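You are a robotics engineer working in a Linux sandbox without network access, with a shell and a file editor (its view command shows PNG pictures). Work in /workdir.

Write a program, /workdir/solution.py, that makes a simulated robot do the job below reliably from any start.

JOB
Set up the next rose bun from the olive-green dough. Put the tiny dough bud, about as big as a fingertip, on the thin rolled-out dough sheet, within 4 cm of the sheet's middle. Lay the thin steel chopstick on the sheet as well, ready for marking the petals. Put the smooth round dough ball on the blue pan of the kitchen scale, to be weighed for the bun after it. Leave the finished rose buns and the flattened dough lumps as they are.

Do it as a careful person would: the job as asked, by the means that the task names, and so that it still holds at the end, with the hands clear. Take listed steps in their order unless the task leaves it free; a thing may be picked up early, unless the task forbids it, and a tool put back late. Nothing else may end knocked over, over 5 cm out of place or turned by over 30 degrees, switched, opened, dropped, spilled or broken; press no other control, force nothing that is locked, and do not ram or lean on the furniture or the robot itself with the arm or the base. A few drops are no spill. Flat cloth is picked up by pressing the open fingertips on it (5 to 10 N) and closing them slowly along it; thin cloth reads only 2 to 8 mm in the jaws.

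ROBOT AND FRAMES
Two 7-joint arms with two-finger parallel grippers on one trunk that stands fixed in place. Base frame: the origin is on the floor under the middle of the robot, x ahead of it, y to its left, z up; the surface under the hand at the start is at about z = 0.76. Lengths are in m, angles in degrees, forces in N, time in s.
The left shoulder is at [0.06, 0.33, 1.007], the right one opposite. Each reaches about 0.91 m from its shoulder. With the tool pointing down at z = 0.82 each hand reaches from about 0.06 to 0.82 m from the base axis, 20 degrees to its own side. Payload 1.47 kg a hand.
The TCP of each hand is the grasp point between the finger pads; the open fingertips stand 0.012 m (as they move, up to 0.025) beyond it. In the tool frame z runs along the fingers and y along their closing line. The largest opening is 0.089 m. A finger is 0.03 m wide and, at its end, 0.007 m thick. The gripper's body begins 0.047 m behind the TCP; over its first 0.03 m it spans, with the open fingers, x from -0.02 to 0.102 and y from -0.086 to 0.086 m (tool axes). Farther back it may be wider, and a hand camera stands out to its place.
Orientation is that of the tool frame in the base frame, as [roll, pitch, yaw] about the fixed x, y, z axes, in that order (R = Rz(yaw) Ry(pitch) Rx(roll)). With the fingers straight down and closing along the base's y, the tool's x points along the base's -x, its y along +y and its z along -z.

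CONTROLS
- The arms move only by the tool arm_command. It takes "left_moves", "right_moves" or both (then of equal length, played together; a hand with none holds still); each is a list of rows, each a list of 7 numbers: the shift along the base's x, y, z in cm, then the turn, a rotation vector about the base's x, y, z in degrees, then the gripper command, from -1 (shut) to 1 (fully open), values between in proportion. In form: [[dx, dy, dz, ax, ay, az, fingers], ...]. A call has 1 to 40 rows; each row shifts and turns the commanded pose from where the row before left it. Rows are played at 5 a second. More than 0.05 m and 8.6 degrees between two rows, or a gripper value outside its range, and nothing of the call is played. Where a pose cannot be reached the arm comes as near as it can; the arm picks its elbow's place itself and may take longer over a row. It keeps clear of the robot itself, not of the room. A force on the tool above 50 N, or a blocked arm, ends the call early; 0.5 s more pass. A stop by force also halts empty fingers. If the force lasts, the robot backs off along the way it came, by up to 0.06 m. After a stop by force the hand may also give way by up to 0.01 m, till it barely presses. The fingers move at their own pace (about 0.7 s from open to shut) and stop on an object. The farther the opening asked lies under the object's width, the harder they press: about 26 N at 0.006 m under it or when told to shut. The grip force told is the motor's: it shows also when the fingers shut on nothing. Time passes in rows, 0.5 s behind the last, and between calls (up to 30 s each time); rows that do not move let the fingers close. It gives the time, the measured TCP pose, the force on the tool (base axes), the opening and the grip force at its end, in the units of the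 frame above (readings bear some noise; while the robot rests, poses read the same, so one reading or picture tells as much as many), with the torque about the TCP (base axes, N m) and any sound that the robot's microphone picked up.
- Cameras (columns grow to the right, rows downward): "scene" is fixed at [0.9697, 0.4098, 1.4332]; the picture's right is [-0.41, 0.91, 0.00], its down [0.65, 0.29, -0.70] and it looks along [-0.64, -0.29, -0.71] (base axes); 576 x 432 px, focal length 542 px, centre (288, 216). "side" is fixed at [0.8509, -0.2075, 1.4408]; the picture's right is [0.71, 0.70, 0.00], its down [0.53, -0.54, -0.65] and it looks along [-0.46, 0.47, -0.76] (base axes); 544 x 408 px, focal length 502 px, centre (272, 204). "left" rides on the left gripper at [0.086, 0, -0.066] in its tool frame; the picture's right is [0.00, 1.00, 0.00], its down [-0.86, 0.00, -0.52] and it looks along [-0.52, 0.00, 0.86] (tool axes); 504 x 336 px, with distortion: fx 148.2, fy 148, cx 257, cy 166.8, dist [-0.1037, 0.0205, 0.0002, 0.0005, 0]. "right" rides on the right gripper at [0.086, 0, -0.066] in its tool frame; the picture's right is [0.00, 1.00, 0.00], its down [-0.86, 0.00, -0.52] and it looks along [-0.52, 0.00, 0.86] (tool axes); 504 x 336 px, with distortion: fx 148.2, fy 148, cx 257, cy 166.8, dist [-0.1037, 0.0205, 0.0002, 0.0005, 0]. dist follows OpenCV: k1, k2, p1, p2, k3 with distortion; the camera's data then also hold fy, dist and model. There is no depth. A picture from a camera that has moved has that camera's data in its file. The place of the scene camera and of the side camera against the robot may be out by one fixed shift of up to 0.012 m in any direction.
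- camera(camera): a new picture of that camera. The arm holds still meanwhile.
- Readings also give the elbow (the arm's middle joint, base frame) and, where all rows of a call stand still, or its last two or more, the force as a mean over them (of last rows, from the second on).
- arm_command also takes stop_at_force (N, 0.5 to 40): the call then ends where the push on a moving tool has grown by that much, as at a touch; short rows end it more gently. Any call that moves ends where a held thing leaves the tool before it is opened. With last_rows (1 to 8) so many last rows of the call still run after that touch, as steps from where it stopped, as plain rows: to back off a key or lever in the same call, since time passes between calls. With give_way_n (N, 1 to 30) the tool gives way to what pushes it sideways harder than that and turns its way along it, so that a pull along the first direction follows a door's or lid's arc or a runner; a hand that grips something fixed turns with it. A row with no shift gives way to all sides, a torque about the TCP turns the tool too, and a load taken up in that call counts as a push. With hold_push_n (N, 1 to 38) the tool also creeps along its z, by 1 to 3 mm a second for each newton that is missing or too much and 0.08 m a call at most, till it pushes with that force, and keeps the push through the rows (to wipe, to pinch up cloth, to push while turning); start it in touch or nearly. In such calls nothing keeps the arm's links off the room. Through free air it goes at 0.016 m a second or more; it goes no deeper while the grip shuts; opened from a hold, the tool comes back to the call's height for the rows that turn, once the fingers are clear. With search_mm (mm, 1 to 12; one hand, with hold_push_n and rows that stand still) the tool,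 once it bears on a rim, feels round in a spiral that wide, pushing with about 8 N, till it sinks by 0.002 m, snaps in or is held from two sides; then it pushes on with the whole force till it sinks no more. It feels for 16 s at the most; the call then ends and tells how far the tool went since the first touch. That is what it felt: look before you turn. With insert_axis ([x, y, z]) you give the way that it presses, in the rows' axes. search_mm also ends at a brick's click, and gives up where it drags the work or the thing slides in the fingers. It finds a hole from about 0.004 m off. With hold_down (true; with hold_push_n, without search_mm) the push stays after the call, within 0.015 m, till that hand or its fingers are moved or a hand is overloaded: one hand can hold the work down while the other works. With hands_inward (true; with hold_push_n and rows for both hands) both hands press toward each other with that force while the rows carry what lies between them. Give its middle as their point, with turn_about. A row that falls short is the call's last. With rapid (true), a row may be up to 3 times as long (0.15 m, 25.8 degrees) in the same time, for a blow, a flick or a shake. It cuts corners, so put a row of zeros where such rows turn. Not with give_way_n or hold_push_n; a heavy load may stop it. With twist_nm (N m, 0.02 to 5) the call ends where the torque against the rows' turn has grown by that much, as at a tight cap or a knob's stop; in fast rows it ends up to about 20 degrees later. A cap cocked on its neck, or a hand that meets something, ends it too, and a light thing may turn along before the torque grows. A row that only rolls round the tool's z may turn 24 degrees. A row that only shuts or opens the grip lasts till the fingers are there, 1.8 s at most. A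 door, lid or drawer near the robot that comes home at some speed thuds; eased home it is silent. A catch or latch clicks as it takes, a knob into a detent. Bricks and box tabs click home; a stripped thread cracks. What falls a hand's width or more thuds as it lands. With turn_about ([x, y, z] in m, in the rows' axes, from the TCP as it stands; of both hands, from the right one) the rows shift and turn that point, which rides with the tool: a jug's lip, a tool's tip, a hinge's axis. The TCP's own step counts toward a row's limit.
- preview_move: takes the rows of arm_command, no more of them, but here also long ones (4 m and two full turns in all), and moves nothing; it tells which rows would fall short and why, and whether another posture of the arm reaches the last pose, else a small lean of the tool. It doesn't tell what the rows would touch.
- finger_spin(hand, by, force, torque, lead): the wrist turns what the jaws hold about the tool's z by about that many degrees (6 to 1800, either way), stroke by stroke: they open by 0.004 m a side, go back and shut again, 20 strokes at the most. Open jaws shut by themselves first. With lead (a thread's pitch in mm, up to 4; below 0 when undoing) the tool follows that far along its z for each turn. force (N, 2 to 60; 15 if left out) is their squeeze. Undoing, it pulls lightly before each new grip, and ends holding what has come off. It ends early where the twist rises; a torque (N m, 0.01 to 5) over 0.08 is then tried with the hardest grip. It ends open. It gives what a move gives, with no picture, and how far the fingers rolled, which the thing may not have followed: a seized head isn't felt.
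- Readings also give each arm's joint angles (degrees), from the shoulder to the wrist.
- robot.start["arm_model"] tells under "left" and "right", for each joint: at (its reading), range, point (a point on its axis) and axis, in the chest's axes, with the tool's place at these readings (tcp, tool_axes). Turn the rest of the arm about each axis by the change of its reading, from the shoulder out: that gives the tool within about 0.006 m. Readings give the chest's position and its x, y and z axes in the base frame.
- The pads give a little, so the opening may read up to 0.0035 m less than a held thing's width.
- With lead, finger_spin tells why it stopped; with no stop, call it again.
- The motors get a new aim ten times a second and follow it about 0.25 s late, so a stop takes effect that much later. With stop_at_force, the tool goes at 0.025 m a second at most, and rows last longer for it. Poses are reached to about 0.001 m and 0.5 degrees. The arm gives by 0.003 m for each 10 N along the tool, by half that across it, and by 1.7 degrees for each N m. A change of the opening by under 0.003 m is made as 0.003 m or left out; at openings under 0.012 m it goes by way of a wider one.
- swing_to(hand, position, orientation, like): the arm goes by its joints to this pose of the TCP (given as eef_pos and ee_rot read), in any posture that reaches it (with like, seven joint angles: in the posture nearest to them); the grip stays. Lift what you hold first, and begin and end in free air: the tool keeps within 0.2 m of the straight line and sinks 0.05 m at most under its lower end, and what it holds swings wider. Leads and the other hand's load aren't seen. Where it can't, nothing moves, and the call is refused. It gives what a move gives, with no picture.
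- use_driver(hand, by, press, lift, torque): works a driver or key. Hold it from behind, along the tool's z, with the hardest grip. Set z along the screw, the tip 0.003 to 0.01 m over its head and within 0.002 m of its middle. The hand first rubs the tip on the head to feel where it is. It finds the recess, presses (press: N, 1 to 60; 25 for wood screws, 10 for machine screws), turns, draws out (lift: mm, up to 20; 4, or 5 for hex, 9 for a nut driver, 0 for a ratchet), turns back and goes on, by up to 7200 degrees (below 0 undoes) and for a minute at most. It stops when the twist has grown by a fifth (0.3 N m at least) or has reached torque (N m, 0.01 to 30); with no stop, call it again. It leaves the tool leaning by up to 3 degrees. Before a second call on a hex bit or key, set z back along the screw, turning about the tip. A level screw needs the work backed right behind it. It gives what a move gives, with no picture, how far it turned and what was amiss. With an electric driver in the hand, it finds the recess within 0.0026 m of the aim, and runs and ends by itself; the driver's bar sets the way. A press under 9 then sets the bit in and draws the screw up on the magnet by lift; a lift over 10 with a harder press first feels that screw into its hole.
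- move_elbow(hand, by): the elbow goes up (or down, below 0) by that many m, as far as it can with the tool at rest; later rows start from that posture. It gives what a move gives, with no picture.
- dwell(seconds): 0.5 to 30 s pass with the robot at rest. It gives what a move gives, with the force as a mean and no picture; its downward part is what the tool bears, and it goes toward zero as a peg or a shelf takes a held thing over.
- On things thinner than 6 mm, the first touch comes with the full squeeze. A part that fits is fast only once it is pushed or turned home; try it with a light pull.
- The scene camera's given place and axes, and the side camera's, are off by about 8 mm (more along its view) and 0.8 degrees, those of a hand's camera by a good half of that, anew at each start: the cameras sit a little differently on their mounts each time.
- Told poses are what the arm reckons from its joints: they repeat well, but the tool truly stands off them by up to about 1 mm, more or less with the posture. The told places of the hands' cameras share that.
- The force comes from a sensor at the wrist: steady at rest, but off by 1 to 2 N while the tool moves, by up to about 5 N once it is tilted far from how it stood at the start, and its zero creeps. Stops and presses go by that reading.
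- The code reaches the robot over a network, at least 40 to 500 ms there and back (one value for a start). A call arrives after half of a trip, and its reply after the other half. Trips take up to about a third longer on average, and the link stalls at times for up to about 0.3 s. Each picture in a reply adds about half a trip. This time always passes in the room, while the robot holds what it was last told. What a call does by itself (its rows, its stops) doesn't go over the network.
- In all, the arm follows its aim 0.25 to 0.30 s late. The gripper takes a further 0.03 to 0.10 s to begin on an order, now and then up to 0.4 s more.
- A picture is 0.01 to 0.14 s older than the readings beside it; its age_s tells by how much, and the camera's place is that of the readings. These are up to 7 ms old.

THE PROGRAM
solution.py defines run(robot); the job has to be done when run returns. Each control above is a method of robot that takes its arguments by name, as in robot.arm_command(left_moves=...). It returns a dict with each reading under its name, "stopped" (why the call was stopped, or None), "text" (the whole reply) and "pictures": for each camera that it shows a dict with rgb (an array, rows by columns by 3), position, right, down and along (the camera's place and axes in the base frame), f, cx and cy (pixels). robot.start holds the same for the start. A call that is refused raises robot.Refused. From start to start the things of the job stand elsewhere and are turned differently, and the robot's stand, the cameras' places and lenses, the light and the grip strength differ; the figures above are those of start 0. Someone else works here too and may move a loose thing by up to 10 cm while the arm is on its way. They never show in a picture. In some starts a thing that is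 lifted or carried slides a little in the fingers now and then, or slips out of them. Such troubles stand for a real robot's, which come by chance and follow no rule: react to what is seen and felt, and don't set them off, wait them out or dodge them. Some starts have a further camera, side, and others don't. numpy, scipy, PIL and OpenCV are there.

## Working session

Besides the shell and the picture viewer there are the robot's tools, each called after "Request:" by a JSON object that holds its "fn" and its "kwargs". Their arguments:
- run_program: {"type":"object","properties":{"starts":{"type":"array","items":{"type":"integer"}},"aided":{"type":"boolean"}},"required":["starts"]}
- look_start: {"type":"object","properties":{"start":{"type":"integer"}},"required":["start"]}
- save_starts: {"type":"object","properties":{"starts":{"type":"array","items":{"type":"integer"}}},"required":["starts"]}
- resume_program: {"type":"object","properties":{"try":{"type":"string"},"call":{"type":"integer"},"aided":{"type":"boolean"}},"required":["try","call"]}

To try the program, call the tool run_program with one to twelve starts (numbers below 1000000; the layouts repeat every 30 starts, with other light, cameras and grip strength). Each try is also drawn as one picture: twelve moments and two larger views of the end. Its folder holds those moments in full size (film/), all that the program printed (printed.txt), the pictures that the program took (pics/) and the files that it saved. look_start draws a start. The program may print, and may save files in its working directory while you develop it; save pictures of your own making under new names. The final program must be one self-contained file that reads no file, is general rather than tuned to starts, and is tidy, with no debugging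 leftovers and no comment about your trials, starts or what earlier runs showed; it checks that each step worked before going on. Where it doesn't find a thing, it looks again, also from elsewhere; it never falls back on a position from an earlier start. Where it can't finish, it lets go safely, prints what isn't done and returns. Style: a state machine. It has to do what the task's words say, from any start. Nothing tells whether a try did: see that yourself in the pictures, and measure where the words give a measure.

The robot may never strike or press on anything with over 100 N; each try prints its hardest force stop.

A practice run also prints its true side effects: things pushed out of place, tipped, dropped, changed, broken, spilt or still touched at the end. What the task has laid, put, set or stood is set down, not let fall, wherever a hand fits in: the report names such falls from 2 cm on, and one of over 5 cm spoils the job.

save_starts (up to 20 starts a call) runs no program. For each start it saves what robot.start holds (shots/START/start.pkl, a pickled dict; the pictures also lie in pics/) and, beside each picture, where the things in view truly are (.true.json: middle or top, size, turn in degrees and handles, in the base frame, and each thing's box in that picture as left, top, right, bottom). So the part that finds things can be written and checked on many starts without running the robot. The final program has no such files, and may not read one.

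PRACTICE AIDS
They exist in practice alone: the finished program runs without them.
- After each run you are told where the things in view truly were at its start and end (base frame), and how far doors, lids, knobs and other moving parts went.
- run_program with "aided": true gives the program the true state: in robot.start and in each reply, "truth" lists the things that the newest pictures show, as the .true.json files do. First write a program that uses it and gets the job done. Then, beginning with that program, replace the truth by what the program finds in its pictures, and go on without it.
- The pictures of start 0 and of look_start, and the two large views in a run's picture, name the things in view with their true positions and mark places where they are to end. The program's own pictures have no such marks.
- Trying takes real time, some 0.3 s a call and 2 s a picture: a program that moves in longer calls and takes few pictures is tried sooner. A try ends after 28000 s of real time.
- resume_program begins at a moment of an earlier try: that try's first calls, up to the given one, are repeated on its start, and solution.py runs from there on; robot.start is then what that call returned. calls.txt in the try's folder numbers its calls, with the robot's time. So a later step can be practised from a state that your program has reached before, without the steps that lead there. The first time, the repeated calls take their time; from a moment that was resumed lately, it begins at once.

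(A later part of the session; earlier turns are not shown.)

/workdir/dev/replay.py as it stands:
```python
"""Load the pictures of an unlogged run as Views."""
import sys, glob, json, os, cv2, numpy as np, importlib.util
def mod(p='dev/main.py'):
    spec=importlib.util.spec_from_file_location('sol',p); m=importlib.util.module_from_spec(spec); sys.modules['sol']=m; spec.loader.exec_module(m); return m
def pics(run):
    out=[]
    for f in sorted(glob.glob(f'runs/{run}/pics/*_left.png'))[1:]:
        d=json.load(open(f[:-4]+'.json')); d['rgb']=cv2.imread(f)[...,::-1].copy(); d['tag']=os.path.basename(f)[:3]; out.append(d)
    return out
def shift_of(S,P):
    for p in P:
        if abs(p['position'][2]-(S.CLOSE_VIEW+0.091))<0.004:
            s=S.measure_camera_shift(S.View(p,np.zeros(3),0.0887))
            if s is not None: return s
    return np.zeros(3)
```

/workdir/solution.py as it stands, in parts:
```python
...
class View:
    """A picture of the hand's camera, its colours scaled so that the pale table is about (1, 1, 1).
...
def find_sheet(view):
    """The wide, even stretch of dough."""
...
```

View /workdir/dev/show.png

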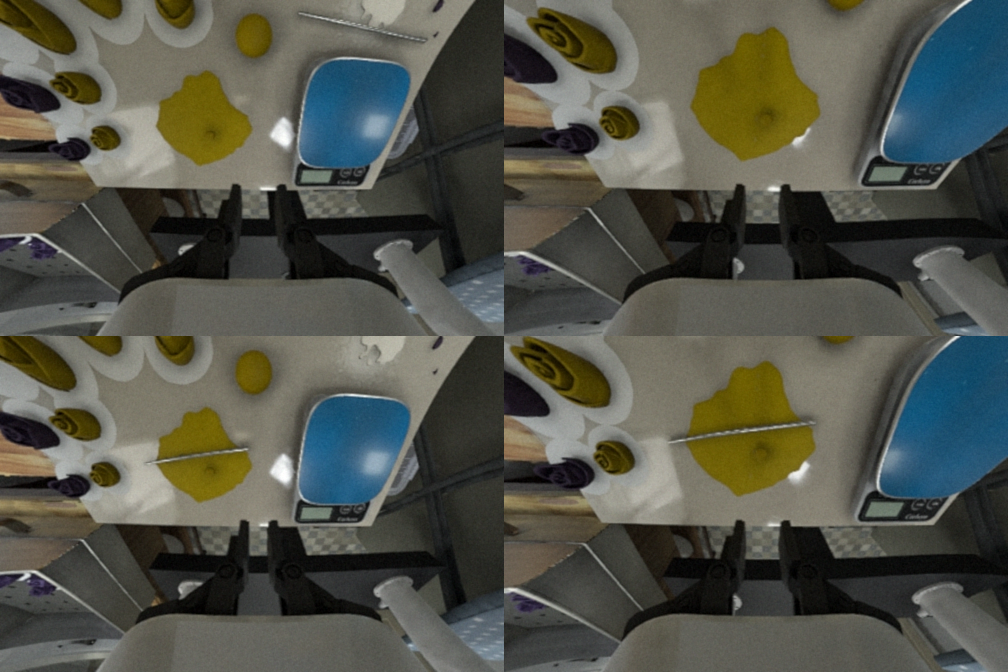

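Request:
{"fn": "run_program", "kwargs": {"starts": [1008,2019,3040,4151,5262,6373,17484,28595,39706,140817,251928,763039]}}

```text
start 1008: the program ran to its end; ended at 185 s after 89 calls; force stops 0; side effects: none; picture: runs/015_start1008/film.png
truly, at the start (base frame, m): dough bud middle [0.34, 0.08, 0.765]; dough sheet middle [0.431, 0.178, 0.761], its own corners [[0.382, 0.229, 0.761], [0.394, 0.119, 0.761], [0.499, 0.152, 0.761], [0.467, 0.241, 0.761]], 100% lying open; steel chopstick middle [0.592, -0.003, 0.763], turned 91.0 degrees; dough ball middle [0.54, 0.1, 0.774]; scale's pan top [0.447, -0.033, 0.795], turned -89.0 degrees; kitchen scale middle [0.42, -0.037, 0.777], turned -90.0 degrees; scale's TARE key middle [0.357, -0.061, 0.781], slid to -0.0 (shut 0.0, open 0.002); scale's ON key middle [0.359, -0.086, 0.781], slid to -0.0 (shut 0.0, open 0.002); fresh rose bun middle [0.415, 0.352, 0.77]; fresh rose bun middle [0.395, 0.424, 0.771]; paper liner middle [0.411, 0.356, 0.76], its own corners [[0.382, 0.385, 0.76], [0.382, 0.327, 0.76], [0.44, 0.328, 0.76], [0.441, 0.386, 0.76]], 100% lying open; fresh rose bun middle [0.49, 0.348, 0.771]; paper liner middle [0.398, 0.422, 0.76], its own corners [[0.368, 0.452, 0.76], [0.369, 0.394, 0.76], [0.427, 0.393, 0.76], [0.426, 0.451, 0.76]], 100% lying open; fresh rose bun middle [0.476, 0.422, 0.771]; paper liner middle [0.475, 0.418, 0.76], its own corners [[0.447, 0.447, 0.76], [0.445, 0.388, 0.76], [0.504, 0.389, 0.76], [0.504, 0.447, 0.76]], 100% lying open; paper liner middle [0.493, 0.347, 0.76], its own corners [[0.463, 0.376, 0.76], [0.465, 0.318, 0.76], [0.522, 0.318, 0.761], [0.521, 0.375, 0.76]], 100% lying open
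truly, at the end (base frame, m): dough bud middle [0.431, 0.177, 0.768]; dough sheet middle [0.431, 0.178, 0.761], its own corners [[0.382, 0.229, 0.761], [0.394, 0.119, 0.761], [0.499, 0.152, 0.761], [0.467, 0.241, 0.761]], 100% lying open; steel chopstick middle [0.416, 0.203, 0.765], turned 31.0 degrees; dough ball middle [0.446, -0.036, 0.809]; scale's pan top [0.447, -0.033, 0.795], turned -89.0 degrees; kitchen scale middle [0.42, -0.037, 0.777], turned -90.0 degrees; scale's TARE key middle [0.357, -0.061, 0.781], slid to -0.0 (shut 0.0, open 0.002); scale's ON key middle [0.359, -0.086, 0.781], slid to -0.0 (shut 0.0, open 0.002); fresh rose bun middle [0.573, 0.187, 0.772]; paper liner middle [0.573, 0.19, 0.76], its own corners [[0.543, 0.22, 0.76], [0.544, 0.161, 0.76], [0.602, 0.161, 0.76], [0.602, 0.219, 0.76]], 100% lying open; fresh rose bun middle [0.585, 0.273, 0.773]; fresh rose bun middle [0.415, 0.352, 0.77]; paper liner middle [0.581, 0.271, 0.76], its own corners [[0.551, 0.301, 0.76], [0.552, 0.242, 0.76], [0.61, 0.242, 0.76], [0.609, 0.3, 0.76]], 100% lying open; fresh rose bun middle [0.49, 0.348, 0.771]; paper liner middle [0.411, 0.356, 0.76], its own corners [[0.382, 0.385, 0.76], [0.382, 0.327, 0.76], [0.44, 0.328, 0.76], [0.441, 0.386, 0.76]], 100% lying open; dough crumb middle [0.577, -0.114, 0.762], turned -90.0 degrees
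truly, parts that move: scale's TARE key slides from 0 (shut) to 2 (open) mm: -0 at the start, -0 to -0 on the way, -0 at the end; scale's ON key slides from 0 (shut) to 2 (open) mm: -0 at the start, -0 to -0 on the way, -0 at the end

start 2019: the program ran to its end; ended at 142 s after 80 calls; force stops 0; side effects: none; picture: runs/015_start2019/film.png
truly, at the start (base frame, m): dough bud middle [0.39, 0.08, 0.765]; dough sheet middle [0.481, 0.178, 0.761], its own corners [[0.432, 0.229, 0.761], [0.444, 0.119, 0.761], [0.549, 0.152, 0.761], [0.517, 0.241, 0.761]], 100% lying open; steel chopstick middle [0.619, 0.028, 0.763], turned -92.0 degrees; dough ball middle [0.59, 0.1, 0.774]; scale's pan top [0.497, -0.033, 0.795], turned -89.0 degrees; kitchen scale middle [0.47, -0.037, 0.777], turned -90.0 degrees; scale's ON key middle [0.409, -0.086, 0.781], slid to -0.0 (shut 0.0, open 0.002); scale's TARE key middle [0.407, -0.061, 0.781], slid to -0.0 (shut 0.0, open 0.002); dough crumb middle [0.627, -0.114, 0.762], turned -90.0 degrees; paper liner middle [0.747, -0.097, 0.764], its own corners [[0.71, -0.06, 0.764], [0.711, -0.134, 0.764], [0.783, -0.133, 0.764], [0.783, -0.061, 0.764]], 100% lying open; jar lid middle [0.752, -0.1, 0.775], turned -90.0 degrees; paper liner middle [0.749, -0.1, 0.764], its own corners [[0.71, -0.061, 0.764], [0.709, -0.141, 0.764], [0.788, -0.14, 0.764], [0.788, -0.061, 0.764]], 100% lying open; paper liner middle [0.755, -0.1, 0.765], its own corners [[0.726, -0.071, 0.765], [0.726, -0.129, 0.765], [0.785, -0.13, 0.765], [0.785, -0.071, 0.765]], 100% lying open; paper liner middle [0.761, -0.102, 0.765], its own corners [[0.732, -0.074, 0.765], [0.732, -0.131, 0.765], [0.79, -0.131, 0.765], [0.791,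 -0.073, 0.765]], 100% lying open; dough piece middle [0.737, 0.042, 0.769]; fresh rose bun middle [0.465, 0.352, 0.77]
truly, at the end (base frame, m): dough bud middle [0.474, 0.165, 0.769]; dough sheet middle [0.481, 0.178, 0.761], its own corners [[0.432, 0.229, 0.761], [0.444, 0.119, 0.761], [0.549, 0.152, 0.761], [0.517, 0.241, 0.761]], 100% lying open; steel chopstick middle [0.49, 0.2, 0.765], turned -77.0 degrees; dough ball middle [0.497, -0.033, 0.809]; scale's pan top [0.497, -0.033, 0.795], turned -89.0 degrees; kitchen scale middle [0.47, -0.037, 0.777], turned -90.0 degrees; scale's TARE key middle [0.407, -0.061, 0.781], slid to -0.0 (shut 0.0, open 0.002); scale's ON key middle [0.409, -0.086, 0.781], slid to -0.0 (shut 0.0, open 0.002); fresh rose bun middle [0.623, 0.187, 0.772]; paper liner middle [0.623, 0.19, 0.76], its own corners [[0.593, 0.22, 0.76], [0.594, 0.161, 0.76], [0.652, 0.161, 0.76], [0.652, 0.219, 0.76]], 100% lying open; fresh rose bun middle [0.635, 0.273, 0.773]; fresh rose bun middle [0.465, 0.352, 0.77]; paper liner middle [0.631, 0.271, 0.76], its own corners [[0.601, 0.301, 0.76], [0.602, 0.242, 0.76], [0.66, 0.242, 0.76], [0.659, 0.3, 0.76]], 100% lying open; fresh rose bun middle [0.54, 0.348, 0.771]; paper liner middle [0.461, 0.356, 0.76], its own corners [[0.432, 0.385, 0.76], [0.432, 0.327, 0.76], [0.49, 0.328, 0.76], [0.491, 0.386, 0.76]], 100% lying open; dough piece middle [0.729, 0.117, 0.768]
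truly, parts that move: scale's ON key slides from 0 (shut) to 2 (open) mm: -0 at the start, -0 to -0 on the way, -0 at the end; scale's TARE key slides from 0 (shut) to 2 (open) mm: -0 at the start, -0 to -0 on the way, -0 at the end

start 3040: the program ran to its end; ended at 149 s after 84 calls; force stops 0; side effects: none; picture: runs/015_start3040/film.png
truly, at the start (base frame, m): dough bud middle [0.44, 0.13, 0.765]; dough sheet middle [0.531, 0.229, 0.761], its own corners [[0.482, 0.279, 0.761], [0.494, 0.169, 0.761], [0.599, 0.202, 0.761], [0.567, 0.291, 0.761]], 100% lying open; steel chopstick middle [0.693, 0.112, 0.763], turned -95.0 degrees; dough ball middle [0.64, 0.15, 0.774]; scale's pan top [0.547, 0.018, 0.795], turned -88.0 degrees; fresh rose bun middle [0.514, 0.402, 0.77]; fresh rose bun middle [0.495, 0.474, 0.771]; paper liner middle [0.511, 0.406, 0.76], its own corners [[0.482, 0.435, 0.76], [0.481, 0.377, 0.76], [0.54, 0.378, 0.76], [0.54, 0.436, 0.76]], 100% lying open; paper liner middle [0.498, 0.473, 0.76], its own corners [[0.468, 0.502, 0.76], [0.469, 0.444, 0.76], [0.527, 0.443, 0.76], [0.526, 0.501, 0.76]], 100% lying open; scale's TARE key middle [0.457, -0.011, 0.781], slid to -0.0 (shut 0.0, open 0.002); fresh rose bun middle [0.59, 0.398, 0.771]; fresh rose bun middle [0.576, 0.472, 0.771]; scale's ON key middle [0.459, -0.036, 0.781], slid to -0.0 (shut 0.0, open 0.002); kitchen scale middle [0.52, 0.013, 0.777], turned -90.0 degrees; paper liner middle [0.575, 0.468, 0.76], its own corners [[0.547, 0.497, 0.76], [0.545, 0.438, 0.76], [0.604, 0.44, 0.76], [0.604, 0.497, 0.76]], 100% lying open; paper liner middle [0.593, 0.397, 0.76], its own corners [[0.563, 0.426, 0.76], [0.565, 0.368, 0.76], [0.622,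 0.368, 0.761], [0.621, 0.425, 0.76]], 100% lying open
truly, at the end (base frame, m): dough bud middle [0.523, 0.212, 0.769]; dough sheet middle [0.531, 0.229, 0.761], its own corners [[0.482, 0.279, 0.761], [0.494, 0.169, 0.761], [0.599, 0.202, 0.761], [0.567, 0.291, 0.761]], 100% lying open; steel chopstick middle [0.54, 0.241, 0.765], turned -79.0 degrees; dough ball middle [0.546, 0.016, 0.809]; scale's pan top [0.547, 0.017, 0.795], turned -89.0 degrees; kitchen scale middle [0.52, 0.013, 0.777], turned -90.0 degrees; scale's TARE key middle [0.457, -0.011, 0.781], slid to -0.0 (shut 0.0, open 0.002); scale's ON key middle [0.459, -0.036, 0.781], slid to -0.0 (shut 0.0, open 0.002); fresh rose bun middle [0.673, 0.237, 0.772]; paper liner middle [0.673, 0.24, 0.76], its own corners [[0.643, 0.27, 0.76], [0.644, 0.211, 0.76], [0.702, 0.211, 0.76], [0.702, 0.269, 0.76]], 100% lying open; fresh rose bun middle [0.685, 0.323, 0.773]; paper liner middle [0.681, 0.322, 0.76], its own corners [[0.651, 0.351, 0.76], [0.652, 0.292, 0.76], [0.71, 0.292, 0.76], [0.709, 0.35, 0.76]], 100% lying open; fresh rose bun middle [0.514, 0.402, 0.77]; fresh rose bun middle [0.59, 0.398, 0.771]; paper liner middle [0.511, 0.406, 0.76], its own corners [[0.482, 0.435, 0.76], [0.481, 0.377, 0.76], [0.54, 0.378, 0.76], [0.54, 0.436, 0.76]], 100% lying open; dough piece middle [0.779, 0.167, 0.768]
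truly, parts that move: scale's TARE key slides from 0 (shut) to 2 (open) mm: -0 at the start, -0 to -0 on the way, -0 at the end; scale's ON key slides from 0 (shut) to 2 (open) mm: -0 at the start, -0 to -0 on the way, -0 at the end

start 4151: the program ran to its end; ended at 165 s after 84 calls; force stops 0; side effects: none; picture: runs/015_start4151/film.png
truly, at the start (base frame, m): dough bud middle [0.39, 0.08, 0.765]; dough sheet middle [0.481, 0.179, 0.761], its own corners [[0.432, 0.229, 0.761], [0.444, 0.119, 0.761], [0.549, 0.152, 0.761], [0.517, 0.241, 0.761]], 100% lying open; steel chopstick middle [0.651, 0.059, 0.763], turned 94.0 degrees; dough ball middle [0.59, 0.1, 0.774]; scale's pan top [0.497, -0.032, 0.795], turned -88.0 degrees; scale's ON key middle [0.409, -0.086, 0.781], slid to -0.0 (shut 0.0, open 0.002); scale's TARE key middle [0.407, -0.061, 0.781], slid to -0.0 (shut 0.0, open 0.002); kitchen scale middle [0.47, -0.037, 0.777], turned -90.0 degrees; fresh rose bun middle [0.464, 0.352, 0.77]; paper liner middle [0.461, 0.356, 0.76], its own corners [[0.432, 0.385, 0.76], [0.431, 0.327, 0.76], [0.49, 0.328, 0.76], [0.49, 0.386, 0.76]], 100% lying open; fresh rose bun middle [0.54, 0.348, 0.771]; fresh rose bun middle [0.445, 0.424, 0.771]; paper liner middle [0.543, 0.347, 0.76], its own corners [[0.513, 0.376, 0.76], [0.515, 0.318, 0.76], [0.572, 0.318, 0.761], [0.571, 0.375, 0.76]], 100% lying open; paper liner middle [0.448, 0.423, 0.76], its own corners [[0.418, 0.452, 0.76], [0.419, 0.394, 0.76], [0.477, 0.393, 0.76], [0.476, 0.451, 0.76]], 100% lying open; fresh rose bun middle [0.526, 0.422, 0.771]; paper liner middle [0.525, 0.418, 0.76], its own corners [[0.497, 0.447, 0.76], [0.495, 0.388, 0.76], [0.554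, 0.39, 0.76], [0.554, 0.447, 0.76]], 100% lying open
truly, at the end (base frame, m): dough bud middle [0.472, 0.191, 0.769]; dough sheet middle [0.481, 0.179, 0.761], its own corners [[0.432, 0.229, 0.761], [0.444, 0.119, 0.761], [0.549, 0.152, 0.761], [0.517, 0.241, 0.761]], 100% lying open; steel chopstick middle [0.507, 0.163, 0.765], turned 63.0 degrees; dough ball middle [0.496, -0.035, 0.809]; scale's pan top [0.497, -0.032, 0.795], turned -89.0 degrees; kitchen scale middle [0.47, -0.037, 0.777], turned -90.0 degrees; scale's TARE key middle [0.407, -0.061, 0.781], slid to -0.0 (shut 0.0, open 0.002); scale's ON key middle [0.409, -0.086, 0.781], slid to -0.0 (shut 0.0, open 0.002); fresh rose bun middle [0.623, 0.187, 0.772]; paper liner middle [0.623, 0.19, 0.76], its own corners [[0.593, 0.22, 0.76], [0.594, 0.161, 0.76], [0.652, 0.161, 0.76], [0.652, 0.219, 0.76]], 100% lying open; fresh rose bun middle [0.635, 0.273, 0.773]; fresh rose bun middle [0.464, 0.352, 0.77]; paper liner middle [0.631, 0.272, 0.76], its own corners [[0.601, 0.301, 0.76], [0.602, 0.242, 0.76], [0.66, 0.242, 0.76], [0.659, 0.3, 0.76]], 100% lying open; fresh rose bun middle [0.54, 0.348, 0.771]; paper liner middle [0.461, 0.356, 0.76], its own corners [[0.432, 0.385, 0.76], [0.431, 0.327, 0.76], [0.49, 0.328, 0.76], [0.49, 0.386, 0.76]], 100% lying open; dough piece middle [0.729, 0.117, 0.768]
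truly, parts that move: scale's ON key slides from 0 (shut) to 2 (open) mm: -0 at the start, -0 to -0 on the way, -0 at the end; scale's TARE key slides from 0 (shut) to 2 (open) mm: -0 at the start, -0 to -0 on the way, -0 at the end

start 5262: the program ran to its end; ended at 169 s after 84 calls; force stops 0; side effects: none; picture: runs/015_start5262/film.png
truly, at the start (base frame, m): dough bud middle [0.44, 0.08, 0.765]; dough sheet middle [0.531, 0.178, 0.761], its own corners [[0.482, 0.229, 0.761], [0.494, 0.119, 0.761], [0.599, 0.152, 0.761], [0.567, 0.241, 0.761]], 100% lying open; steel chopstick middle [0.7, 0.017, 0.763], turned -97.0 degrees; dough ball middle [0.64, 0.1, 0.774]; scale's pan top [0.547, -0.033, 0.795], turned -89.0 degrees; scale's TARE key middle [0.457, -0.061, 0.781], slid to -0.0 (shut 0.0, open 0.002); scale's ON key middle [0.459, -0.086, 0.781], slid to -0.0 (shut 0.0, open 0.002); kitchen scale middle [0.52, -0.037, 0.777], turned -90.0 degrees; fresh rose bun middle [0.515, 0.352, 0.77]; paper liner middle [0.511, 0.356, 0.76], its own corners [[0.482, 0.385, 0.76], [0.482, 0.327, 0.76], [0.54, 0.328, 0.76], [0.541, 0.386, 0.76]], 100% lying open; fresh rose bun middle [0.495, 0.424, 0.771]; fresh rose bun middle [0.59, 0.348, 0.771]; paper liner middle [0.498, 0.422, 0.76], its own corners [[0.468, 0.452, 0.76], [0.469, 0.394, 0.76], [0.527, 0.393, 0.76], [0.526, 0.451, 0.76]], 100% lying open; paper liner middle [0.593, 0.347, 0.76], its own corners [[0.563, 0.376, 0.76], [0.565, 0.318, 0.76], [0.622, 0.318, 0.761], [0.621, 0.375, 0.76]], 100% lying open; fresh rose bun middle [0.576, 0.422, 0.771]; dough crumb middle [0.677, -0.114, 0.762], turned -90.0 degrees
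truly, at the end (base frame, m): dough bud middle [0.521, 0.195, 0.769]; dough sheet middle [0.531, 0.178, 0.761], its own corners [[0.482, 0.229, 0.761], [0.494, 0.119, 0.761], [0.599, 0.152, 0.761], [0.567, 0.241, 0.761]], 100% lying open; steel chopstick middle [0.533, 0.177, 0.765], turned -142.0 degrees; dough ball middle [0.547, -0.03, 0.809]; scale's pan top [0.547, -0.033, 0.795], turned -89.0 degrees; kitchen scale middle [0.52, -0.037, 0.777], turned -90.0 degrees; scale's TARE key middle [0.457, -0.061, 0.781], slid to -0.0 (shut 0.0, open 0.002); scale's ON key middle [0.459, -0.086, 0.781], slid to -0.0 (shut 0.0, open 0.002); fresh rose bun middle [0.673, 0.187, 0.772]; paper liner middle [0.673, 0.19, 0.76], its own corners [[0.643, 0.22, 0.76], [0.644, 0.161, 0.76], [0.702, 0.161, 0.76], [0.702, 0.219, 0.76]], 100% lying open; fresh rose bun middle [0.685, 0.273, 0.773]; fresh rose bun middle [0.515, 0.352, 0.77]; paper liner middle [0.681, 0.271, 0.76], its own corners [[0.651, 0.301, 0.76], [0.652, 0.242, 0.76], [0.71, 0.242, 0.76], [0.709, 0.3, 0.76]], 100% lying open; fresh rose bun middle [0.59, 0.348, 0.771]; paper liner middle [0.511, 0.356, 0.76], its own corners [[0.482, 0.385, 0.76], [0.482, 0.327, 0.76], [0.54, 0.328, 0.76], [0.541, 0.386, 0.76]], 100% lying open; paper liner middle [0.593, 0.347, 0.76], its own corners [[0.563, 0.376, 0.76], [0.565, 0.318, 0.76], [0.622, 0.318, 0.761], [0.621, 0.375, 0.76]], 100% lying open
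truly, parts that move: scale's TARE key slides from 0 (shut) to 2 (open) mm: -0 at the start, -0 to -0 on the way, -0 at the end; scale's ON key slides from 0 (shut) to 2 (open) mm: -0 at the start, -0 to -0 on the way, -0 at the end

start 6373: the program ran to its end; ended at 153 s after 84 calls; force stops 0; side effects: none; picture: runs/015_start6373/film.png
truly, at the start (base frame, m): dough bud middle [0.34, 0.08, 0.765]; dough sheet middle [0.431, 0.178, 0.761], its own corners [[0.382, 0.229, 0.761], [0.394, 0.119, 0.761], [0.499, 0.152, 0.761], [0.467, 0.241, 0.761]], 100% lying open; steel chopstick middle [0.585, 0.013, 0.763], turned 94.0 degrees; dough ball middle [0.54, 0.1, 0.774]; scale's pan top [0.447, -0.033, 0.795], turned -89.0 degrees; fresh rose bun middle [0.415, 0.352, 0.77]; fresh rose bun middle [0.49, 0.348, 0.771]; fresh rose bun middle [0.395, 0.424, 0.771]; fresh rose bun middle [0.476, 0.422, 0.771]; paper liner middle [0.411, 0.356, 0.76], its own corners [[0.382, 0.385, 0.76], [0.382, 0.327, 0.76], [0.44, 0.328, 0.76], [0.441, 0.386, 0.76]], 100% lying open; kitchen scale middle [0.42, -0.037, 0.777], turned -90.0 degrees; paper liner middle [0.493, 0.347, 0.76], its own corners [[0.463, 0.376, 0.76], [0.465, 0.318, 0.76], [0.522, 0.318, 0.761], [0.521, 0.375, 0.76]], 100% lying open; paper liner middle [0.475, 0.418, 0.76], its own corners [[0.447, 0.447, 0.76], [0.445, 0.388, 0.76], [0.504, 0.389, 0.76], [0.504, 0.447, 0.76]], 100% lying open; paper liner middle [0.398, 0.422, 0.76], its own corners [[0.368, 0.452, 0.76], [0.369, 0.394, 0.76], [0.427, 0.393, 0.76], [0.426, 0.451, 0.76]], 100% lying open; fresh rose bun middle [0.551, 0.349, 0.772]; fresh rose bun middle [0.558, 0.424, 0.771]
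truly, at the end (base frame, m): dough bud middle [0.422, 0.196, 0.769]; dough sheet middle [0.431, 0.178, 0.761], its own corners [[0.382, 0.229, 0.761], [0.394, 0.119, 0.761], [0.499, 0.152, 0.761], [0.467, 0.241, 0.761]], 100% lying open; steel chopstick middle [0.446, 0.165, 0.765], turned 95.0 degrees; dough ball middle [0.446, -0.033, 0.809]; scale's pan top [0.447, -0.033, 0.795], turned -89.0 degrees; kitchen scale middle [0.42, -0.037, 0.777], turned -90.0 degrees; scale's TARE key middle [0.357, -0.061, 0.781], slid to -0.0 (shut 0.0, open 0.002); scale's ON key middle [0.359, -0.086, 0.781], slid to -0.0 (shut 0.0, open 0.002); fresh rose bun middle [0.573, 0.187, 0.772]; paper liner middle [0.573, 0.19, 0.76], its own corners [[0.543, 0.22, 0.76], [0.544, 0.161, 0.76], [0.602, 0.161, 0.76], [0.602, 0.219, 0.76]], 100% lying open; fresh rose bun middle [0.585, 0.273, 0.773]; fresh rose bun middle [0.415, 0.352, 0.77]; paper liner middle [0.581, 0.271, 0.76], its own corners [[0.551, 0.301, 0.76], [0.552, 0.242, 0.76], [0.61, 0.242, 0.76], [0.609, 0.3, 0.76]], 100% lying open; fresh rose bun middle [0.49, 0.348, 0.771]; paper liner middle [0.411, 0.356, 0.76], its own corners [[0.382, 0.385, 0.76], [0.382, 0.327, 0.76], [0.44, 0.328, 0.76], [0.441, 0.386, 0.76]], 100% lying open; dough piece middle [0.679, 0.117, 0.768]
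truly, parts that move: scale's TARE key slides from 0 (shut) to 2 (open) mm: -0 at the start, -0 to -0 on the way, -0 at the end; scale's ON key slides from 0 (shut) to 2 (open) mm: -0 at the start, -0 to -0 on the way, -0 at the end

start 17484: the program ran to its end; ended at 169 s after 84 calls; force stops 0; side effects: none; picture: runs/015_start17484/film.png
truly, at the start (base frame, m): dough bud middle [0.44, 0.08, 0.765]; dough sheet middle [0.531, 0.179, 0.761], its own corners [[0.482, 0.229, 0.761], [0.494, 0.119, 0.761], [0.599, 0.152, 0.761], [0.567, 0.241, 0.761]], 100% lying open; steel chopstick middle [0.693, 0.045, 0.763], turned 101.0 degrees; dough ball middle [0.64, 0.1, 0.774]; scale's pan top [0.547, -0.032, 0.795], turned -88.0 degrees; scale's ON key middle [0.459, -0.086, 0.781], slid to -0.0 (shut 0.0, open 0.002); scale's TARE key middle [0.457, -0.061, 0.781], slid to -0.0 (shut 0.0, open 0.002); kitchen scale middle [0.52, -0.037, 0.777], turned -90.0 degrees; fresh rose bun middle [0.514, 0.352, 0.77]; paper liner middle [0.511, 0.356, 0.76], its own corners [[0.482, 0.385, 0.76], [0.481, 0.327, 0.76], [0.54, 0.328, 0.76], [0.54, 0.386, 0.76]], 100% lying open; fresh rose bun middle [0.495, 0.424, 0.771]; paper liner middle [0.498, 0.423, 0.76], its own corners [[0.468, 0.452, 0.76], [0.469, 0.394, 0.76], [0.527, 0.393, 0.76], [0.526, 0.451, 0.76]], 100% lying open; fresh rose bun middle [0.59, 0.348, 0.771]; paper liner middle [0.593, 0.347, 0.76], its own corners [[0.563, 0.376, 0.76], [0.565, 0.318, 0.76], [0.622, 0.318, 0.761], [0.621, 0.375, 0.76]], 100% lying open; fresh rose bun middle [0.576, 0.422, 0.771]; paper liner middle [0.575, 0.418, 0.76], its own corners [[0.547, 0.447, 0.76], [0.545, 0.388, 0.76], [0.604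, 0.39, 0.76], [0.604, 0.447, 0.76]], 100% lying open
truly, at the end (base frame, m): dough bud middle [0.522, 0.171, 0.769]; dough sheet middle [0.531, 0.175, 0.761], its own corners [[0.482, 0.226, 0.761], [0.493, 0.115, 0.761], [0.599, 0.149, 0.761], [0.566, 0.237, 0.761]], 100% lying open; steel chopstick middle [0.547, 0.195, 0.765], turned 87.0 degrees; dough ball middle [0.547, -0.034, 0.809]; scale's pan top [0.547, -0.032, 0.795], turned -88.0 degrees; kitchen scale middle [0.52, -0.037, 0.777], turned -90.0 degrees; scale's TARE key middle [0.457, -0.061, 0.781], slid to -0.0 (shut 0.0, open 0.002); scale's ON key middle [0.459, -0.086, 0.781], slid to -0.0 (shut 0.0, open 0.002); fresh rose bun middle [0.673, 0.187, 0.772]; paper liner middle [0.673, 0.19, 0.76], its own corners [[0.643, 0.22, 0.76], [0.644, 0.161, 0.76], [0.702, 0.161, 0.76], [0.702, 0.219, 0.76]], 100% lying open; fresh rose bun middle [0.685, 0.273, 0.773]; fresh rose bun middle [0.514, 0.352, 0.77]; paper liner middle [0.681, 0.272, 0.76], its own corners [[0.651, 0.301, 0.76], [0.652, 0.242, 0.76], [0.71, 0.242, 0.76], [0.709, 0.3, 0.76]], 100% lying open; fresh rose bun middle [0.59, 0.348, 0.771]; paper liner middle [0.511, 0.356, 0.76], its own corners [[0.482, 0.385, 0.76], [0.481, 0.327, 0.76], [0.54, 0.328, 0.76], [0.54, 0.386, 0.76]], 100% lying open; dough crumb middle [0.677, -0.114, 0.762], turned -90.0 degrees
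truly, parts that move: scale's ON key slides from 0 (shut) to 2 (open) mm: -0 at the start, -0 to -0 on the way, -0 at the end; scale's TARE key slides from 0 (shut) to 2 (open) mm: -0 at the start, -0 to -0 on the way, -0 at the end

start 28595: the program ran to its end; ended at 164 s after 80 calls; force stops 0; side effects: none; picture: runs/015_start28595/film.png
truly, at the start (base frame, m): dough bud middle [0.39, 0.13, 0.765]; dough sheet middle [0.481, 0.228, 0.761], its own corners [[0.432, 0.279, 0.761], [0.444, 0.169, 0.761], [0.549, 0.202, 0.761], [0.517, 0.291, 0.761]], 100% lying open; steel chopstick middle [0.608, 0.014, 0.763], turned 83.0 degrees; dough ball middle [0.59, 0.15, 0.774]; scale's pan top [0.497, 0.017, 0.795], turned -89.0 degrees; scale's ON key middle [0.409, -0.036, 0.781], slid to -0.0 (shut 0.0, open 0.002); scale's TARE key middle [0.407, -0.011, 0.781], slid to -0.0 (shut 0.0, open 0.002); kitchen scale middle [0.47, 0.013, 0.777], turned -90.0 degrees; dough crumb middle [0.627, -0.064, 0.762], turned -90.0 degrees; fresh rose bun middle [0.465, 0.402, 0.77]; fresh rose bun middle [0.445, 0.474, 0.771]; paper liner middle [0.461, 0.406, 0.76], its own corners [[0.432, 0.435, 0.76], [0.432, 0.377, 0.76], [0.49, 0.378, 0.76], [0.491, 0.436, 0.76]], 100% lying open; paper liner middle [0.448, 0.472, 0.76], its own corners [[0.418, 0.502, 0.76], [0.419, 0.444, 0.76], [0.477, 0.443, 0.76], [0.476, 0.501, 0.76]], 100% lying open; fresh rose bun middle [0.54, 0.398, 0.771]; fresh rose bun middle [0.526, 0.472, 0.771]; paper liner middle [0.543, 0.397, 0.76], its own corners [[0.513, 0.426, 0.76], [0.515, 0.368, 0.76], [0.572, 0.368, 0.761], [0.572, 0.425, 0.76]], 100% lying open
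truly, at the end (base frame, m): dough bud middle [0.479, 0.23, 0.768]; dough sheet middle [0.481, 0.228, 0.761], its own corners [[0.432, 0.279, 0.761], [0.444, 0.169, 0.761], [0.549, 0.202, 0.761], [0.517, 0.291, 0.761]], 100% lying open; steel chopstick middle [0.457, 0.239, 0.765], turned 67.0 degrees; dough ball middle [0.496, 0.013, 0.809]; scale's pan top [0.497, 0.017, 0.795], turned -89.0 degrees; kitchen scale middle [0.47, 0.013, 0.777], turned -90.0 degrees; scale's TARE key middle [0.407, -0.011, 0.781], slid to -0.0 (shut 0.0, open 0.002); scale's ON key middle [0.409, -0.036, 0.781], slid to -0.0 (shut 0.0, open 0.002); fresh rose bun middle [0.623, 0.237, 0.772]; paper liner middle [0.623, 0.24, 0.76], its own corners [[0.593, 0.27, 0.76], [0.594, 0.211, 0.76], [0.652, 0.211, 0.76], [0.652, 0.269, 0.76]], 100% lying open; fresh rose bun middle [0.635, 0.323, 0.773]; fresh rose bun middle [0.465, 0.402, 0.77]; paper liner middle [0.631, 0.321, 0.76], its own corners [[0.601, 0.351, 0.76], [0.602, 0.292, 0.76], [0.66, 0.292, 0.76], [0.659, 0.35, 0.76]], 100% lying open; fresh rose bun middle [0.54, 0.398, 0.771]; paper liner middle [0.461, 0.406, 0.76], its own corners [[0.432, 0.435, 0.76], [0.432, 0.377, 0.76], [0.49, 0.378, 0.76], [0.491, 0.436, 0.76]], 100% lying open; dough piece middle [0.729, 0.167, 0.768]
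truly, parts that move: scale's ON key slides from 0 (shut) to 2 (open) mm: -0 at the start, -0 to -0 on the way, -0 at the end; scale's TARE key slides from 0 (shut) to 2 (open) mm: -0 at the start, -0 to -0 on the way, -0 at the end

start 39706: the program ran to its end; ended at 155 s after 80 calls; force stops 0; side effects: none; picture: runs/015_start39706/film.png
truly, at the start (base frame, m): dough bud middle [0.39, 0.13, 0.765]; dough sheet middle [0.481, 0.228, 0.761], its own corners [[0.432, 0.279, 0.761], [0.444, 0.169, 0.761], [0.549, 0.202, 0.761], [0.517, 0.291, 0.761]], 100% lying open; steel chopstick middle [0.632, 0.062, 0.763], turned -101.0 degrees; dough ball middle [0.59, 0.15, 0.774]; scale's pan top [0.497, 0.017, 0.795], turned -89.0 degrees; scale's ON key middle [0.409, -0.036, 0.781], slid to -0.0 (shut 0.0, open 0.002); scale's TARE key middle [0.407, -0.011, 0.781], slid to -0.0 (shut 0.0, open 0.002); kitchen scale middle [0.47, 0.013, 0.777], turned -90.0 degrees; fresh rose bun middle [0.465, 0.402, 0.77]; fresh rose bun middle [0.54, 0.398, 0.771]; paper liner middle [0.461, 0.406, 0.76], its own corners [[0.432, 0.435, 0.76], [0.432, 0.377, 0.76], [0.49, 0.378, 0.76], [0.491, 0.436, 0.76]], 100% lying open; paper liner middle [0.543, 0.397, 0.76], its own corners [[0.513, 0.426, 0.76], [0.515, 0.368, 0.76], [0.572, 0.368, 0.761], [0.572, 0.425, 0.76]], 100% lying open; fresh rose bun middle [0.526, 0.472, 0.771]; fresh rose bun middle [0.445, 0.474, 0.771]; fresh rose bun middle [0.601, 0.399, 0.772]; paper liner middle [0.525, 0.468, 0.76], its own corners [[0.497, 0.497, 0.76], [0.495, 0.438, 0.76], [0.554, 0.439, 0.76], [0.554, 0.497, 0.76]], 100% lying open
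truly, at the end (base frame, m): dough bud middle [0.47, 0.216, 0.769]; dough sheet middle [0.481, 0.228, 0.761], its own corners [[0.432, 0.279, 0.761], [0.444, 0.169, 0.761], [0.549, 0.202, 0.761], [0.517, 0.291, 0.761]], 100% lying open; steel chopstick middle [0.475, 0.247, 0.765], turned -131.0 degrees; dough ball middle [0.495, 0.016, 0.809]; scale's pan top [0.497, 0.017, 0.795], turned -89.0 degrees; kitchen scale middle [0.47, 0.013, 0.777], turned -90.0 degrees; scale's TARE key middle [0.407, -0.011, 0.781], slid to -0.0 (shut 0.0, open 0.002); scale's ON key middle [0.409, -0.036, 0.781], slid to -0.0 (shut 0.0, open 0.002); fresh rose bun middle [0.623, 0.237, 0.772]; paper liner middle [0.623, 0.24, 0.76], its own corners [[0.593, 0.27, 0.76], [0.594, 0.211, 0.76], [0.652, 0.211, 0.76], [0.652, 0.269, 0.76]], 100% lying open; fresh rose bun middle [0.635, 0.323, 0.773]; paper liner middle [0.631, 0.321, 0.76], its own corners [[0.601, 0.351, 0.76], [0.602, 0.292, 0.76], [0.66, 0.292, 0.76], [0.659, 0.35, 0.76]], 100% lying open; fresh rose bun middle [0.465, 0.402, 0.77]; fresh rose bun middle [0.54, 0.398, 0.771]; paper liner middle [0.461, 0.406, 0.76], its own corners [[0.432, 0.435, 0.76], [0.432, 0.377, 0.76], [0.49, 0.378, 0.76], [0.491, 0.436, 0.76]], 100% lying open; dough piece middle [0.729, 0.167, 0.768]
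truly, parts that move: scale's ON key slides from 0 (shut) to 2 (open) mm: -0 at the start, -0 to -0 on the way, -0 at the end; scale's TARE key slides from 0 (shut) to 2 (open) mm: -0 at the start, -0 to -0 on the way, -0 at the end

start 140817: the program ran to its end; ended at 159 s after 80 calls; force stops 0; side effects: none; picture: runs/015_start140817/film.png
truly, at the start (base frame, m): dough bud middle [0.39, 0.08, 0.765]; dough sheet middle [0.481, 0.178, 0.761], its own corners [[0.432, 0.229, 0.761], [0.444, 0.119, 0.761], [0.549, 0.152, 0.761], [0.517, 0.241, 0.761]], 100% lying open; steel chopstick middle [0.625, 0.057, 0.763], turned 89.0 degrees; dough ball middle [0.59, 0.1, 0.774]; scale's pan top [0.497, -0.033, 0.795], turned -89.0 degrees; scale's ON key middle [0.409, -0.086, 0.781], slid to -0.0 (shut 0.0, open 0.002); scale's TARE key middle [0.407, -0.061, 0.781], slid to -0.0 (shut 0.0, open 0.002); kitchen scale middle [0.47, -0.037, 0.777], turned -90.0 degrees; fresh rose bun middle [0.465, 0.352, 0.77]; fresh rose bun middle [0.445, 0.424, 0.771]; paper liner middle [0.461, 0.356, 0.76], its own corners [[0.432, 0.385, 0.76], [0.432, 0.327, 0.76], [0.49, 0.328, 0.76], [0.491, 0.386, 0.76]], 100% lying open; paper liner middle [0.448, 0.422, 0.76], its own corners [[0.418, 0.452, 0.76], [0.419, 0.394, 0.76], [0.477, 0.393, 0.76], [0.476, 0.451, 0.76]], 100% lying open; fresh rose bun middle [0.54, 0.348, 0.771]; fresh rose bun middle [0.526, 0.422, 0.771]; paper liner middle [0.543, 0.347, 0.76], its own corners [[0.513, 0.376, 0.76], [0.515, 0.318, 0.76], [0.572, 0.318, 0.761], [0.571, 0.375, 0.76]], 100% lying open; paper liner middle [0.525, 0.418, 0.76], its own corners [[0.497, 0.447, 0.76], [0.495, 0.388, 0.76], [0.554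, 0.389, 0.76], [0.554, 0.447, 0.76]], 100% lying open
truly, at the end (base frame, m): dough bud middle [0.479, 0.178, 0.768]; dough sheet middle [0.481, 0.178, 0.761], its own corners [[0.432, 0.229, 0.761], [0.444, 0.119, 0.761], [0.549, 0.152, 0.761], [0.517, 0.241, 0.761]], 100% lying open; steel chopstick middle [0.471, 0.206, 0.765], turned 14.0 degrees; dough ball middle [0.496, -0.035, 0.809]; scale's pan top [0.497, -0.033, 0.795], turned -89.0 degrees; kitchen scale middle [0.47, -0.037, 0.777], turned -90.0 degrees; scale's TARE key middle [0.407, -0.061, 0.781], slid to -0.0 (shut 0.0, open 0.002); scale's ON key middle [0.409, -0.086, 0.781], slid to -0.0 (shut 0.0, open 0.002); fresh rose bun middle [0.623, 0.187, 0.772]; paper liner middle [0.623, 0.19, 0.76], its own corners [[0.593, 0.22, 0.76], [0.594, 0.161, 0.76], [0.652, 0.161, 0.76], [0.652, 0.219, 0.76]], 100% lying open; fresh rose bun middle [0.635, 0.273, 0.773]; paper liner middle [0.631, 0.271, 0.76], its own corners [[0.601, 0.301, 0.76], [0.602, 0.242, 0.76], [0.66, 0.242, 0.76], [0.659, 0.3, 0.76]], 100% lying open; fresh rose bun middle [0.465, 0.352, 0.77]; fresh rose bun middle [0.54, 0.348, 0.771]; paper liner middle [0.461, 0.356, 0.76], its own corners [[0.432, 0.385, 0.76], [0.432, 0.327, 0.76], [0.49, 0.328, 0.76], [0.491, 0.386, 0.76]], 100% lying open; dough crumb middle [0.627, -0.114, 0.762], turned -90.0 degrees
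truly, parts that move: scale's ON key slides from 0 (shut) to 2 (open) mm: -0 at the start, -0 to -0 on the way, -0 at the end; scale's TARE key slides from 0 (shut) to 2 (open) mm: -0 at the start, -0 to -0 on the way, -0 at the end

start 251928: the program ran to its end; ended at 173 s after 84 calls; force stops 0; side effects: none; picture: runs/015_start251928/film.png
truly, at the start (base frame, m): dough bud middle [0.34, 0.08, 0.765]; dough sheet middle [0.431, 0.178, 0.761], its own corners [[0.382, 0.229, 0.761], [0.394, 0.119, 0.761], [0.499, 0.152, 0.761], [0.467, 0.241, 0.761]], 100% lying open; steel chopstick middle [0.592, -0.003, 0.763], turned 91.0 degrees; dough ball middle [0.54, 0.1, 0.774]; scale's pan top [0.447, -0.033, 0.795], turned -89.0 degrees; scale's TARE key middle [0.357, -0.061, 0.781], slid to -0.0 (shut 0.0, open 0.002); fresh rose bun middle [0.395, 0.424, 0.771]; fresh rose bun middle [0.415, 0.352, 0.77]; kitchen scale middle [0.42, -0.037, 0.777], turned -90.0 degrees; scale's ON key middle [0.359, -0.086, 0.781], slid to -0.0 (shut 0.0, open 0.002); fresh rose bun middle [0.476, 0.422, 0.771]; fresh rose bun middle [0.49, 0.348, 0.771]; paper liner middle [0.411, 0.356, 0.76], its own corners [[0.382, 0.385, 0.76], [0.382, 0.327, 0.76], [0.44, 0.328, 0.76], [0.441, 0.386, 0.76]], 100% lying open; paper liner middle [0.398, 0.422, 0.76], its own corners [[0.368, 0.452, 0.76], [0.369, 0.394, 0.76], [0.427, 0.393, 0.76], [0.426, 0.451, 0.76]], 100% lying open; paper liner middle [0.475, 0.418, 0.76], its own corners [[0.447, 0.447, 0.76], [0.445, 0.388, 0.76], [0.504, 0.389, 0.76], [0.504, 0.447, 0.76]], 100% lying open; paper liner middle [0.493, 0.347, 0.76], its own corners [[0.463, 0.376, 0.76], [0.465, 0.318, 0.76], [0.522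, 0.318, 0.761], [0.521, 0.375, 0.76]], 100% lying open
truly, at the end (base frame, m): dough bud middle [0.422, 0.168, 0.769]; dough sheet middle [0.431, 0.178, 0.761], its own corners [[0.382, 0.229, 0.761], [0.394, 0.119, 0.761], [0.499, 0.152, 0.761], [0.467, 0.241, 0.761]], 100% lying open; steel chopstick middle [0.43, 0.192, 0.765], turned 166.0 degrees; dough ball middle [0.446, -0.033, 0.809]; scale's pan top [0.447, -0.033, 0.795], turned -89.0 degrees; kitchen scale middle [0.42, -0.037, 0.777], turned -90.0 degrees; scale's TARE key middle [0.357, -0.061, 0.781], slid to -0.0 (shut 0.0, open 0.002); scale's ON key middle [0.359, -0.086, 0.781], slid to -0.0 (shut 0.0, open 0.002); fresh rose bun middle [0.573, 0.187, 0.772]; paper liner middle [0.573, 0.19, 0.76], its own corners [[0.543, 0.22, 0.76], [0.544, 0.161, 0.76], [0.602, 0.161, 0.76], [0.602, 0.219, 0.76]], 100% lying open; fresh rose bun middle [0.585, 0.273, 0.773]; fresh rose bun middle [0.415, 0.352, 0.77]; paper liner middle [0.581, 0.271, 0.76], its own corners [[0.551, 0.301, 0.76], [0.552, 0.242, 0.76], [0.61, 0.242, 0.76], [0.609, 0.3, 0.76]], 100% lying open; fresh rose bun middle [0.49, 0.348, 0.771]; paper liner middle [0.411, 0.356, 0.76], its own corners [[0.382, 0.385, 0.76], [0.382, 0.327, 0.76], [0.44, 0.328, 0.76], [0.441, 0.386, 0.76]], 100% lying open; dough piece middle [0.679, 0.117, 0.768]
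truly, parts that move: scale's TARE key slides from 0 (shut) to 2 (open) mm: -0 at the start, -0 to -0 on the way, -0 at the end; scale's ON key slides from 0 (shut) to 2 (open) mm: -0 at the start, -0 to -0 on the way, -0 at the end

start 763039: the program ran to its end; ended at 157 s after 84 calls; force stops 0; side effects: none; picture: runs/015_start763039/film.png
truly, at the start (base frame, m): dough bud middle [0.34, 0.08, 0.765]; dough sheet middle [0.431, 0.178, 0.761], its own corners [[0.382, 0.229, 0.761], [0.394, 0.119, 0.761], [0.499, 0.152, 0.761], [0.467, 0.241, 0.761]], 100% lying open; steel chopstick middle [0.602, 0.007, 0.763], turned -86.0 degrees; dough ball middle [0.54, 0.1, 0.774]; scale's pan top [0.447, -0.033, 0.795], turned -89.0 degrees; fresh rose bun middle [0.476, 0.422, 0.771]; fresh rose bun middle [0.49, 0.348, 0.771]; paper liner middle [0.475, 0.418, 0.76], its own corners [[0.447, 0.447, 0.76], [0.445, 0.388, 0.76], [0.504, 0.389, 0.76], [0.504, 0.447, 0.76]], 100% lying open; fresh rose bun middle [0.558, 0.424, 0.771]; fresh rose bun middle [0.395, 0.424, 0.771]; kitchen scale middle [0.42, -0.037, 0.777], turned -90.0 degrees; fresh rose bun middle [0.551, 0.349, 0.772]; fresh rose bun middle [0.415, 0.352, 0.77]; paper liner middle [0.493, 0.347, 0.76], its own corners [[0.463, 0.376, 0.76], [0.465, 0.318, 0.76], [0.522, 0.318, 0.761], [0.521, 0.375, 0.76]], 100% lying open; paper liner middle [0.556, 0.416, 0.76], its own corners [[0.527, 0.445, 0.76], [0.527, 0.387, 0.76], [0.585, 0.387, 0.76], [0.585, 0.444, 0.76]], 100% lying open; paper liner middle [0.398, 0.422, 0.76], its own corners [[0.368, 0.452, 0.76], [0.369, 0.394, 0.76], [0.427, 0.393, 0.76], [0.426, 0.451, 0.76]], 100% lying open
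truly, at the end (base frame, m): dough bud middle [0.428, 0.165, 0.768]; dough sheet middle [0.431, 0.178, 0.761], its own corners [[0.382, 0.229, 0.761], [0.394, 0.119, 0.761], [0.499, 0.152, 0.761], [0.467, 0.241, 0.761]], 100% lying open; steel chopstick middle [0.432, 0.195, 0.765], turned -55.0 degrees; dough ball middle [0.446, -0.033, 0.809]; scale's pan top [0.447, -0.033, 0.795], turned -89.0 degrees; kitchen scale middle [0.42, -0.037, 0.777], turned -90.0 degrees; scale's TARE key middle [0.357, -0.061, 0.781], slid to -0.0 (shut 0.0, open 0.002); scale's ON key middle [0.359, -0.086, 0.781], slid to -0.0 (shut 0.0, open 0.002); fresh rose bun middle [0.573, 0.187, 0.772]; paper liner middle [0.573, 0.19, 0.76], its own corners [[0.543, 0.22, 0.76], [0.544, 0.161, 0.76], [0.602, 0.161, 0.76], [0.602, 0.219, 0.76]], 100% lying open; fresh rose bun middle [0.585, 0.273, 0.773]; fresh rose bun middle [0.415, 0.352, 0.77]; paper liner middle [0.581, 0.271, 0.76], its own corners [[0.551, 0.301, 0.76], [0.552, 0.242, 0.76], [0.61, 0.242, 0.76], [0.609, 0.3, 0.76]], 100% lying open; fresh rose bun middle [0.49, 0.348, 0.771]; paper liner middle [0.411, 0.356, 0.76], its own corners [[0.382, 0.385, 0.76], [0.382, 0.327, 0.76], [0.44, 0.328, 0.76], [0.441, 0.386, 0.76]], 100% lying open; dough piece middle [0.679, 0.117, 0.768]
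truly, parts that move: scale's TARE key slides from 0 (shut) to 2 (open) mm: -0 at the start, -0 to -0 on the way, -0 at the end; scale's ON key slides from 0 (shut) to 2 (open) mm: -0 at the start, -0 to -0 on the way, -0 at the end
```

```bash
cd /workdir && for d in runs/014_* runs/015_*; do printf "%s: " $d; tr '\n' ' ' < $d/printed.txt; cmp -s $d/solution.py solution.py && echo " [same file]"; done; paste <(cut -d' ' -f1,2,4 runs/015_start1008/calls.txt) <(cut -d' ' -f1,2,4 runs/015_start17484/calls.txt) | awk '{printf "%s %s %s | %s %s\n",$1,$2,substr($3,1,3),$5,substr($6,1,3)}' | column -c 200; python - <<'E'
import sys; sys.path.insert(0,'dev')
from replay import *
S=mod()
for run in ('015_start1008','015_start17484'):
    print(run); P=pics(run); sh=shift_of(S,P)
    for p in P:
        v=S.View(p,sh,0.028); a=S.find_sheet(v) if p['position'][2]>0.93 else None
        print(' ',p['tag'],np.round(p['position'],3),round(float(np.degrees(np.arctan2(-p['right'][0],p['right'][1])))%360-180),None if a is None else a.xy.round(4))
E
```

```text
runs/014_start116:  [same file]
runs/014_start117:  [same file]
runs/014_start118:  [same file]
runs/014_start119:  [same file]
runs/014_start120:  [same file]
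runs/014_start121:  [same file]
runs/014_start122:  [same file]
runs/014_start123:  [same file]
runs/014_start124:  [same file]
runs/014_start125:  [same file]
runs/014_start126:  [same file]
runs/014_start127:  [same file]
runs/015_start1008:  [same file]
runs/015_start140817:  [same file]
runs/015_start17484:  [same file]
runs/015_start2019:  [same file]
runs/015_start251928:  [same file]
runs/015_start28595:  [same file]
runs/015_start3040:  [same file]
runs/015_start39706:  [same file]
runs/015_start4151:  [same file]
runs/015_start5262:  [same file]
runs/015_start6373:  [same file]
runs/015_start763039:  [same file]
015_start1008
  005 [0.537 0.2   1.066] 0 [0.4277 0.1786]
  007 [0.59  0.176 0.942] 0 None
  010 [0.489 0.088 0.986] 0 [0.4279 0.1774]
  014 [0.38  0.078 0.941] 0 None
  017 [0.425 0.078 0.906] 0 None
  029 [0.425 0.079 0.868] 0 None
  032 [0.515 0.177 0.867] 0 None
  041 [0.492 0.091 0.986] 0 [0.4279 0.1778]
  045 [0.492 0.091 0.986] 0 [0.4277 0.1779]
  047 [0.621 0.031 0.986] 0 None
  050 [ 0.632 -0.008  0.941] 0 None
  054 [ 0.593 -0.092  0.906] -89 None
  063 [ 0.595 -0.092  0.866] -89 None
  067 [0.342 0.156 0.895] -148 None
  076 [0.494 0.091 0.987] 0 [0.4277 0.1773]
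  079 [0.48  0.217 0.941] 0 [0.4275 0.1794]
  082 [0.441 0.193 0.941] 0 [0.4279 0.1793]
  086 [0.581 0.098 0.941] 0 None
  089 [0.625 0.099 0.906] 0 None
  100 [0.624 0.099 0.869] 0 None
  104 [ 0.531 -0.036  0.897] 0 None
  111 [0.492 0.091 0.986] 0 [0.428  0.1775]
015_start17484
  005 [0.537 0.2   1.066] 0 [0.5267 0.1819]
  007 [0.696 0.182 0.941] 0 None
  010 [0.597 0.096 0.986] 0 [0.5266 0.1819]
  014 [0.479 0.081 0.942] 0 None
  017 [0.526 0.081 0.906] 0 None
  029 [0.526 0.08  0.867] 0 None
  032 [0.613 0.182 0.867] 0 None
  041 [0.592 0.094 0.986] 0 [0.5262 0.178 ]
  045 [0.593 0.092 0.986] 0 [0.5264 0.1776]
  047 [0.722 0.033 0.986] 0 None
  050 [0.733 0.045 0.941] 0 None
  054 [ 0.708 -0.034  0.906] -79 None
  062 [ 0.709 -0.035  0.866] -78 None
  067 [0.542 0.112 0.895] -94 None
  076 [0.592 0.092 0.986] 0 [0.5263 0.1778]
  080 [0.68  0.101 0.942] 0 None
  083 [0.726 0.101 0.905] 0 None
  094 [0.724 0.101 0.869] 0 None
  098 [ 0.631 -0.033  0.898] 0 None
  105 [0.592 0.093 0.986] 0 [0.5259 0.1778]bash: column: command not found
```

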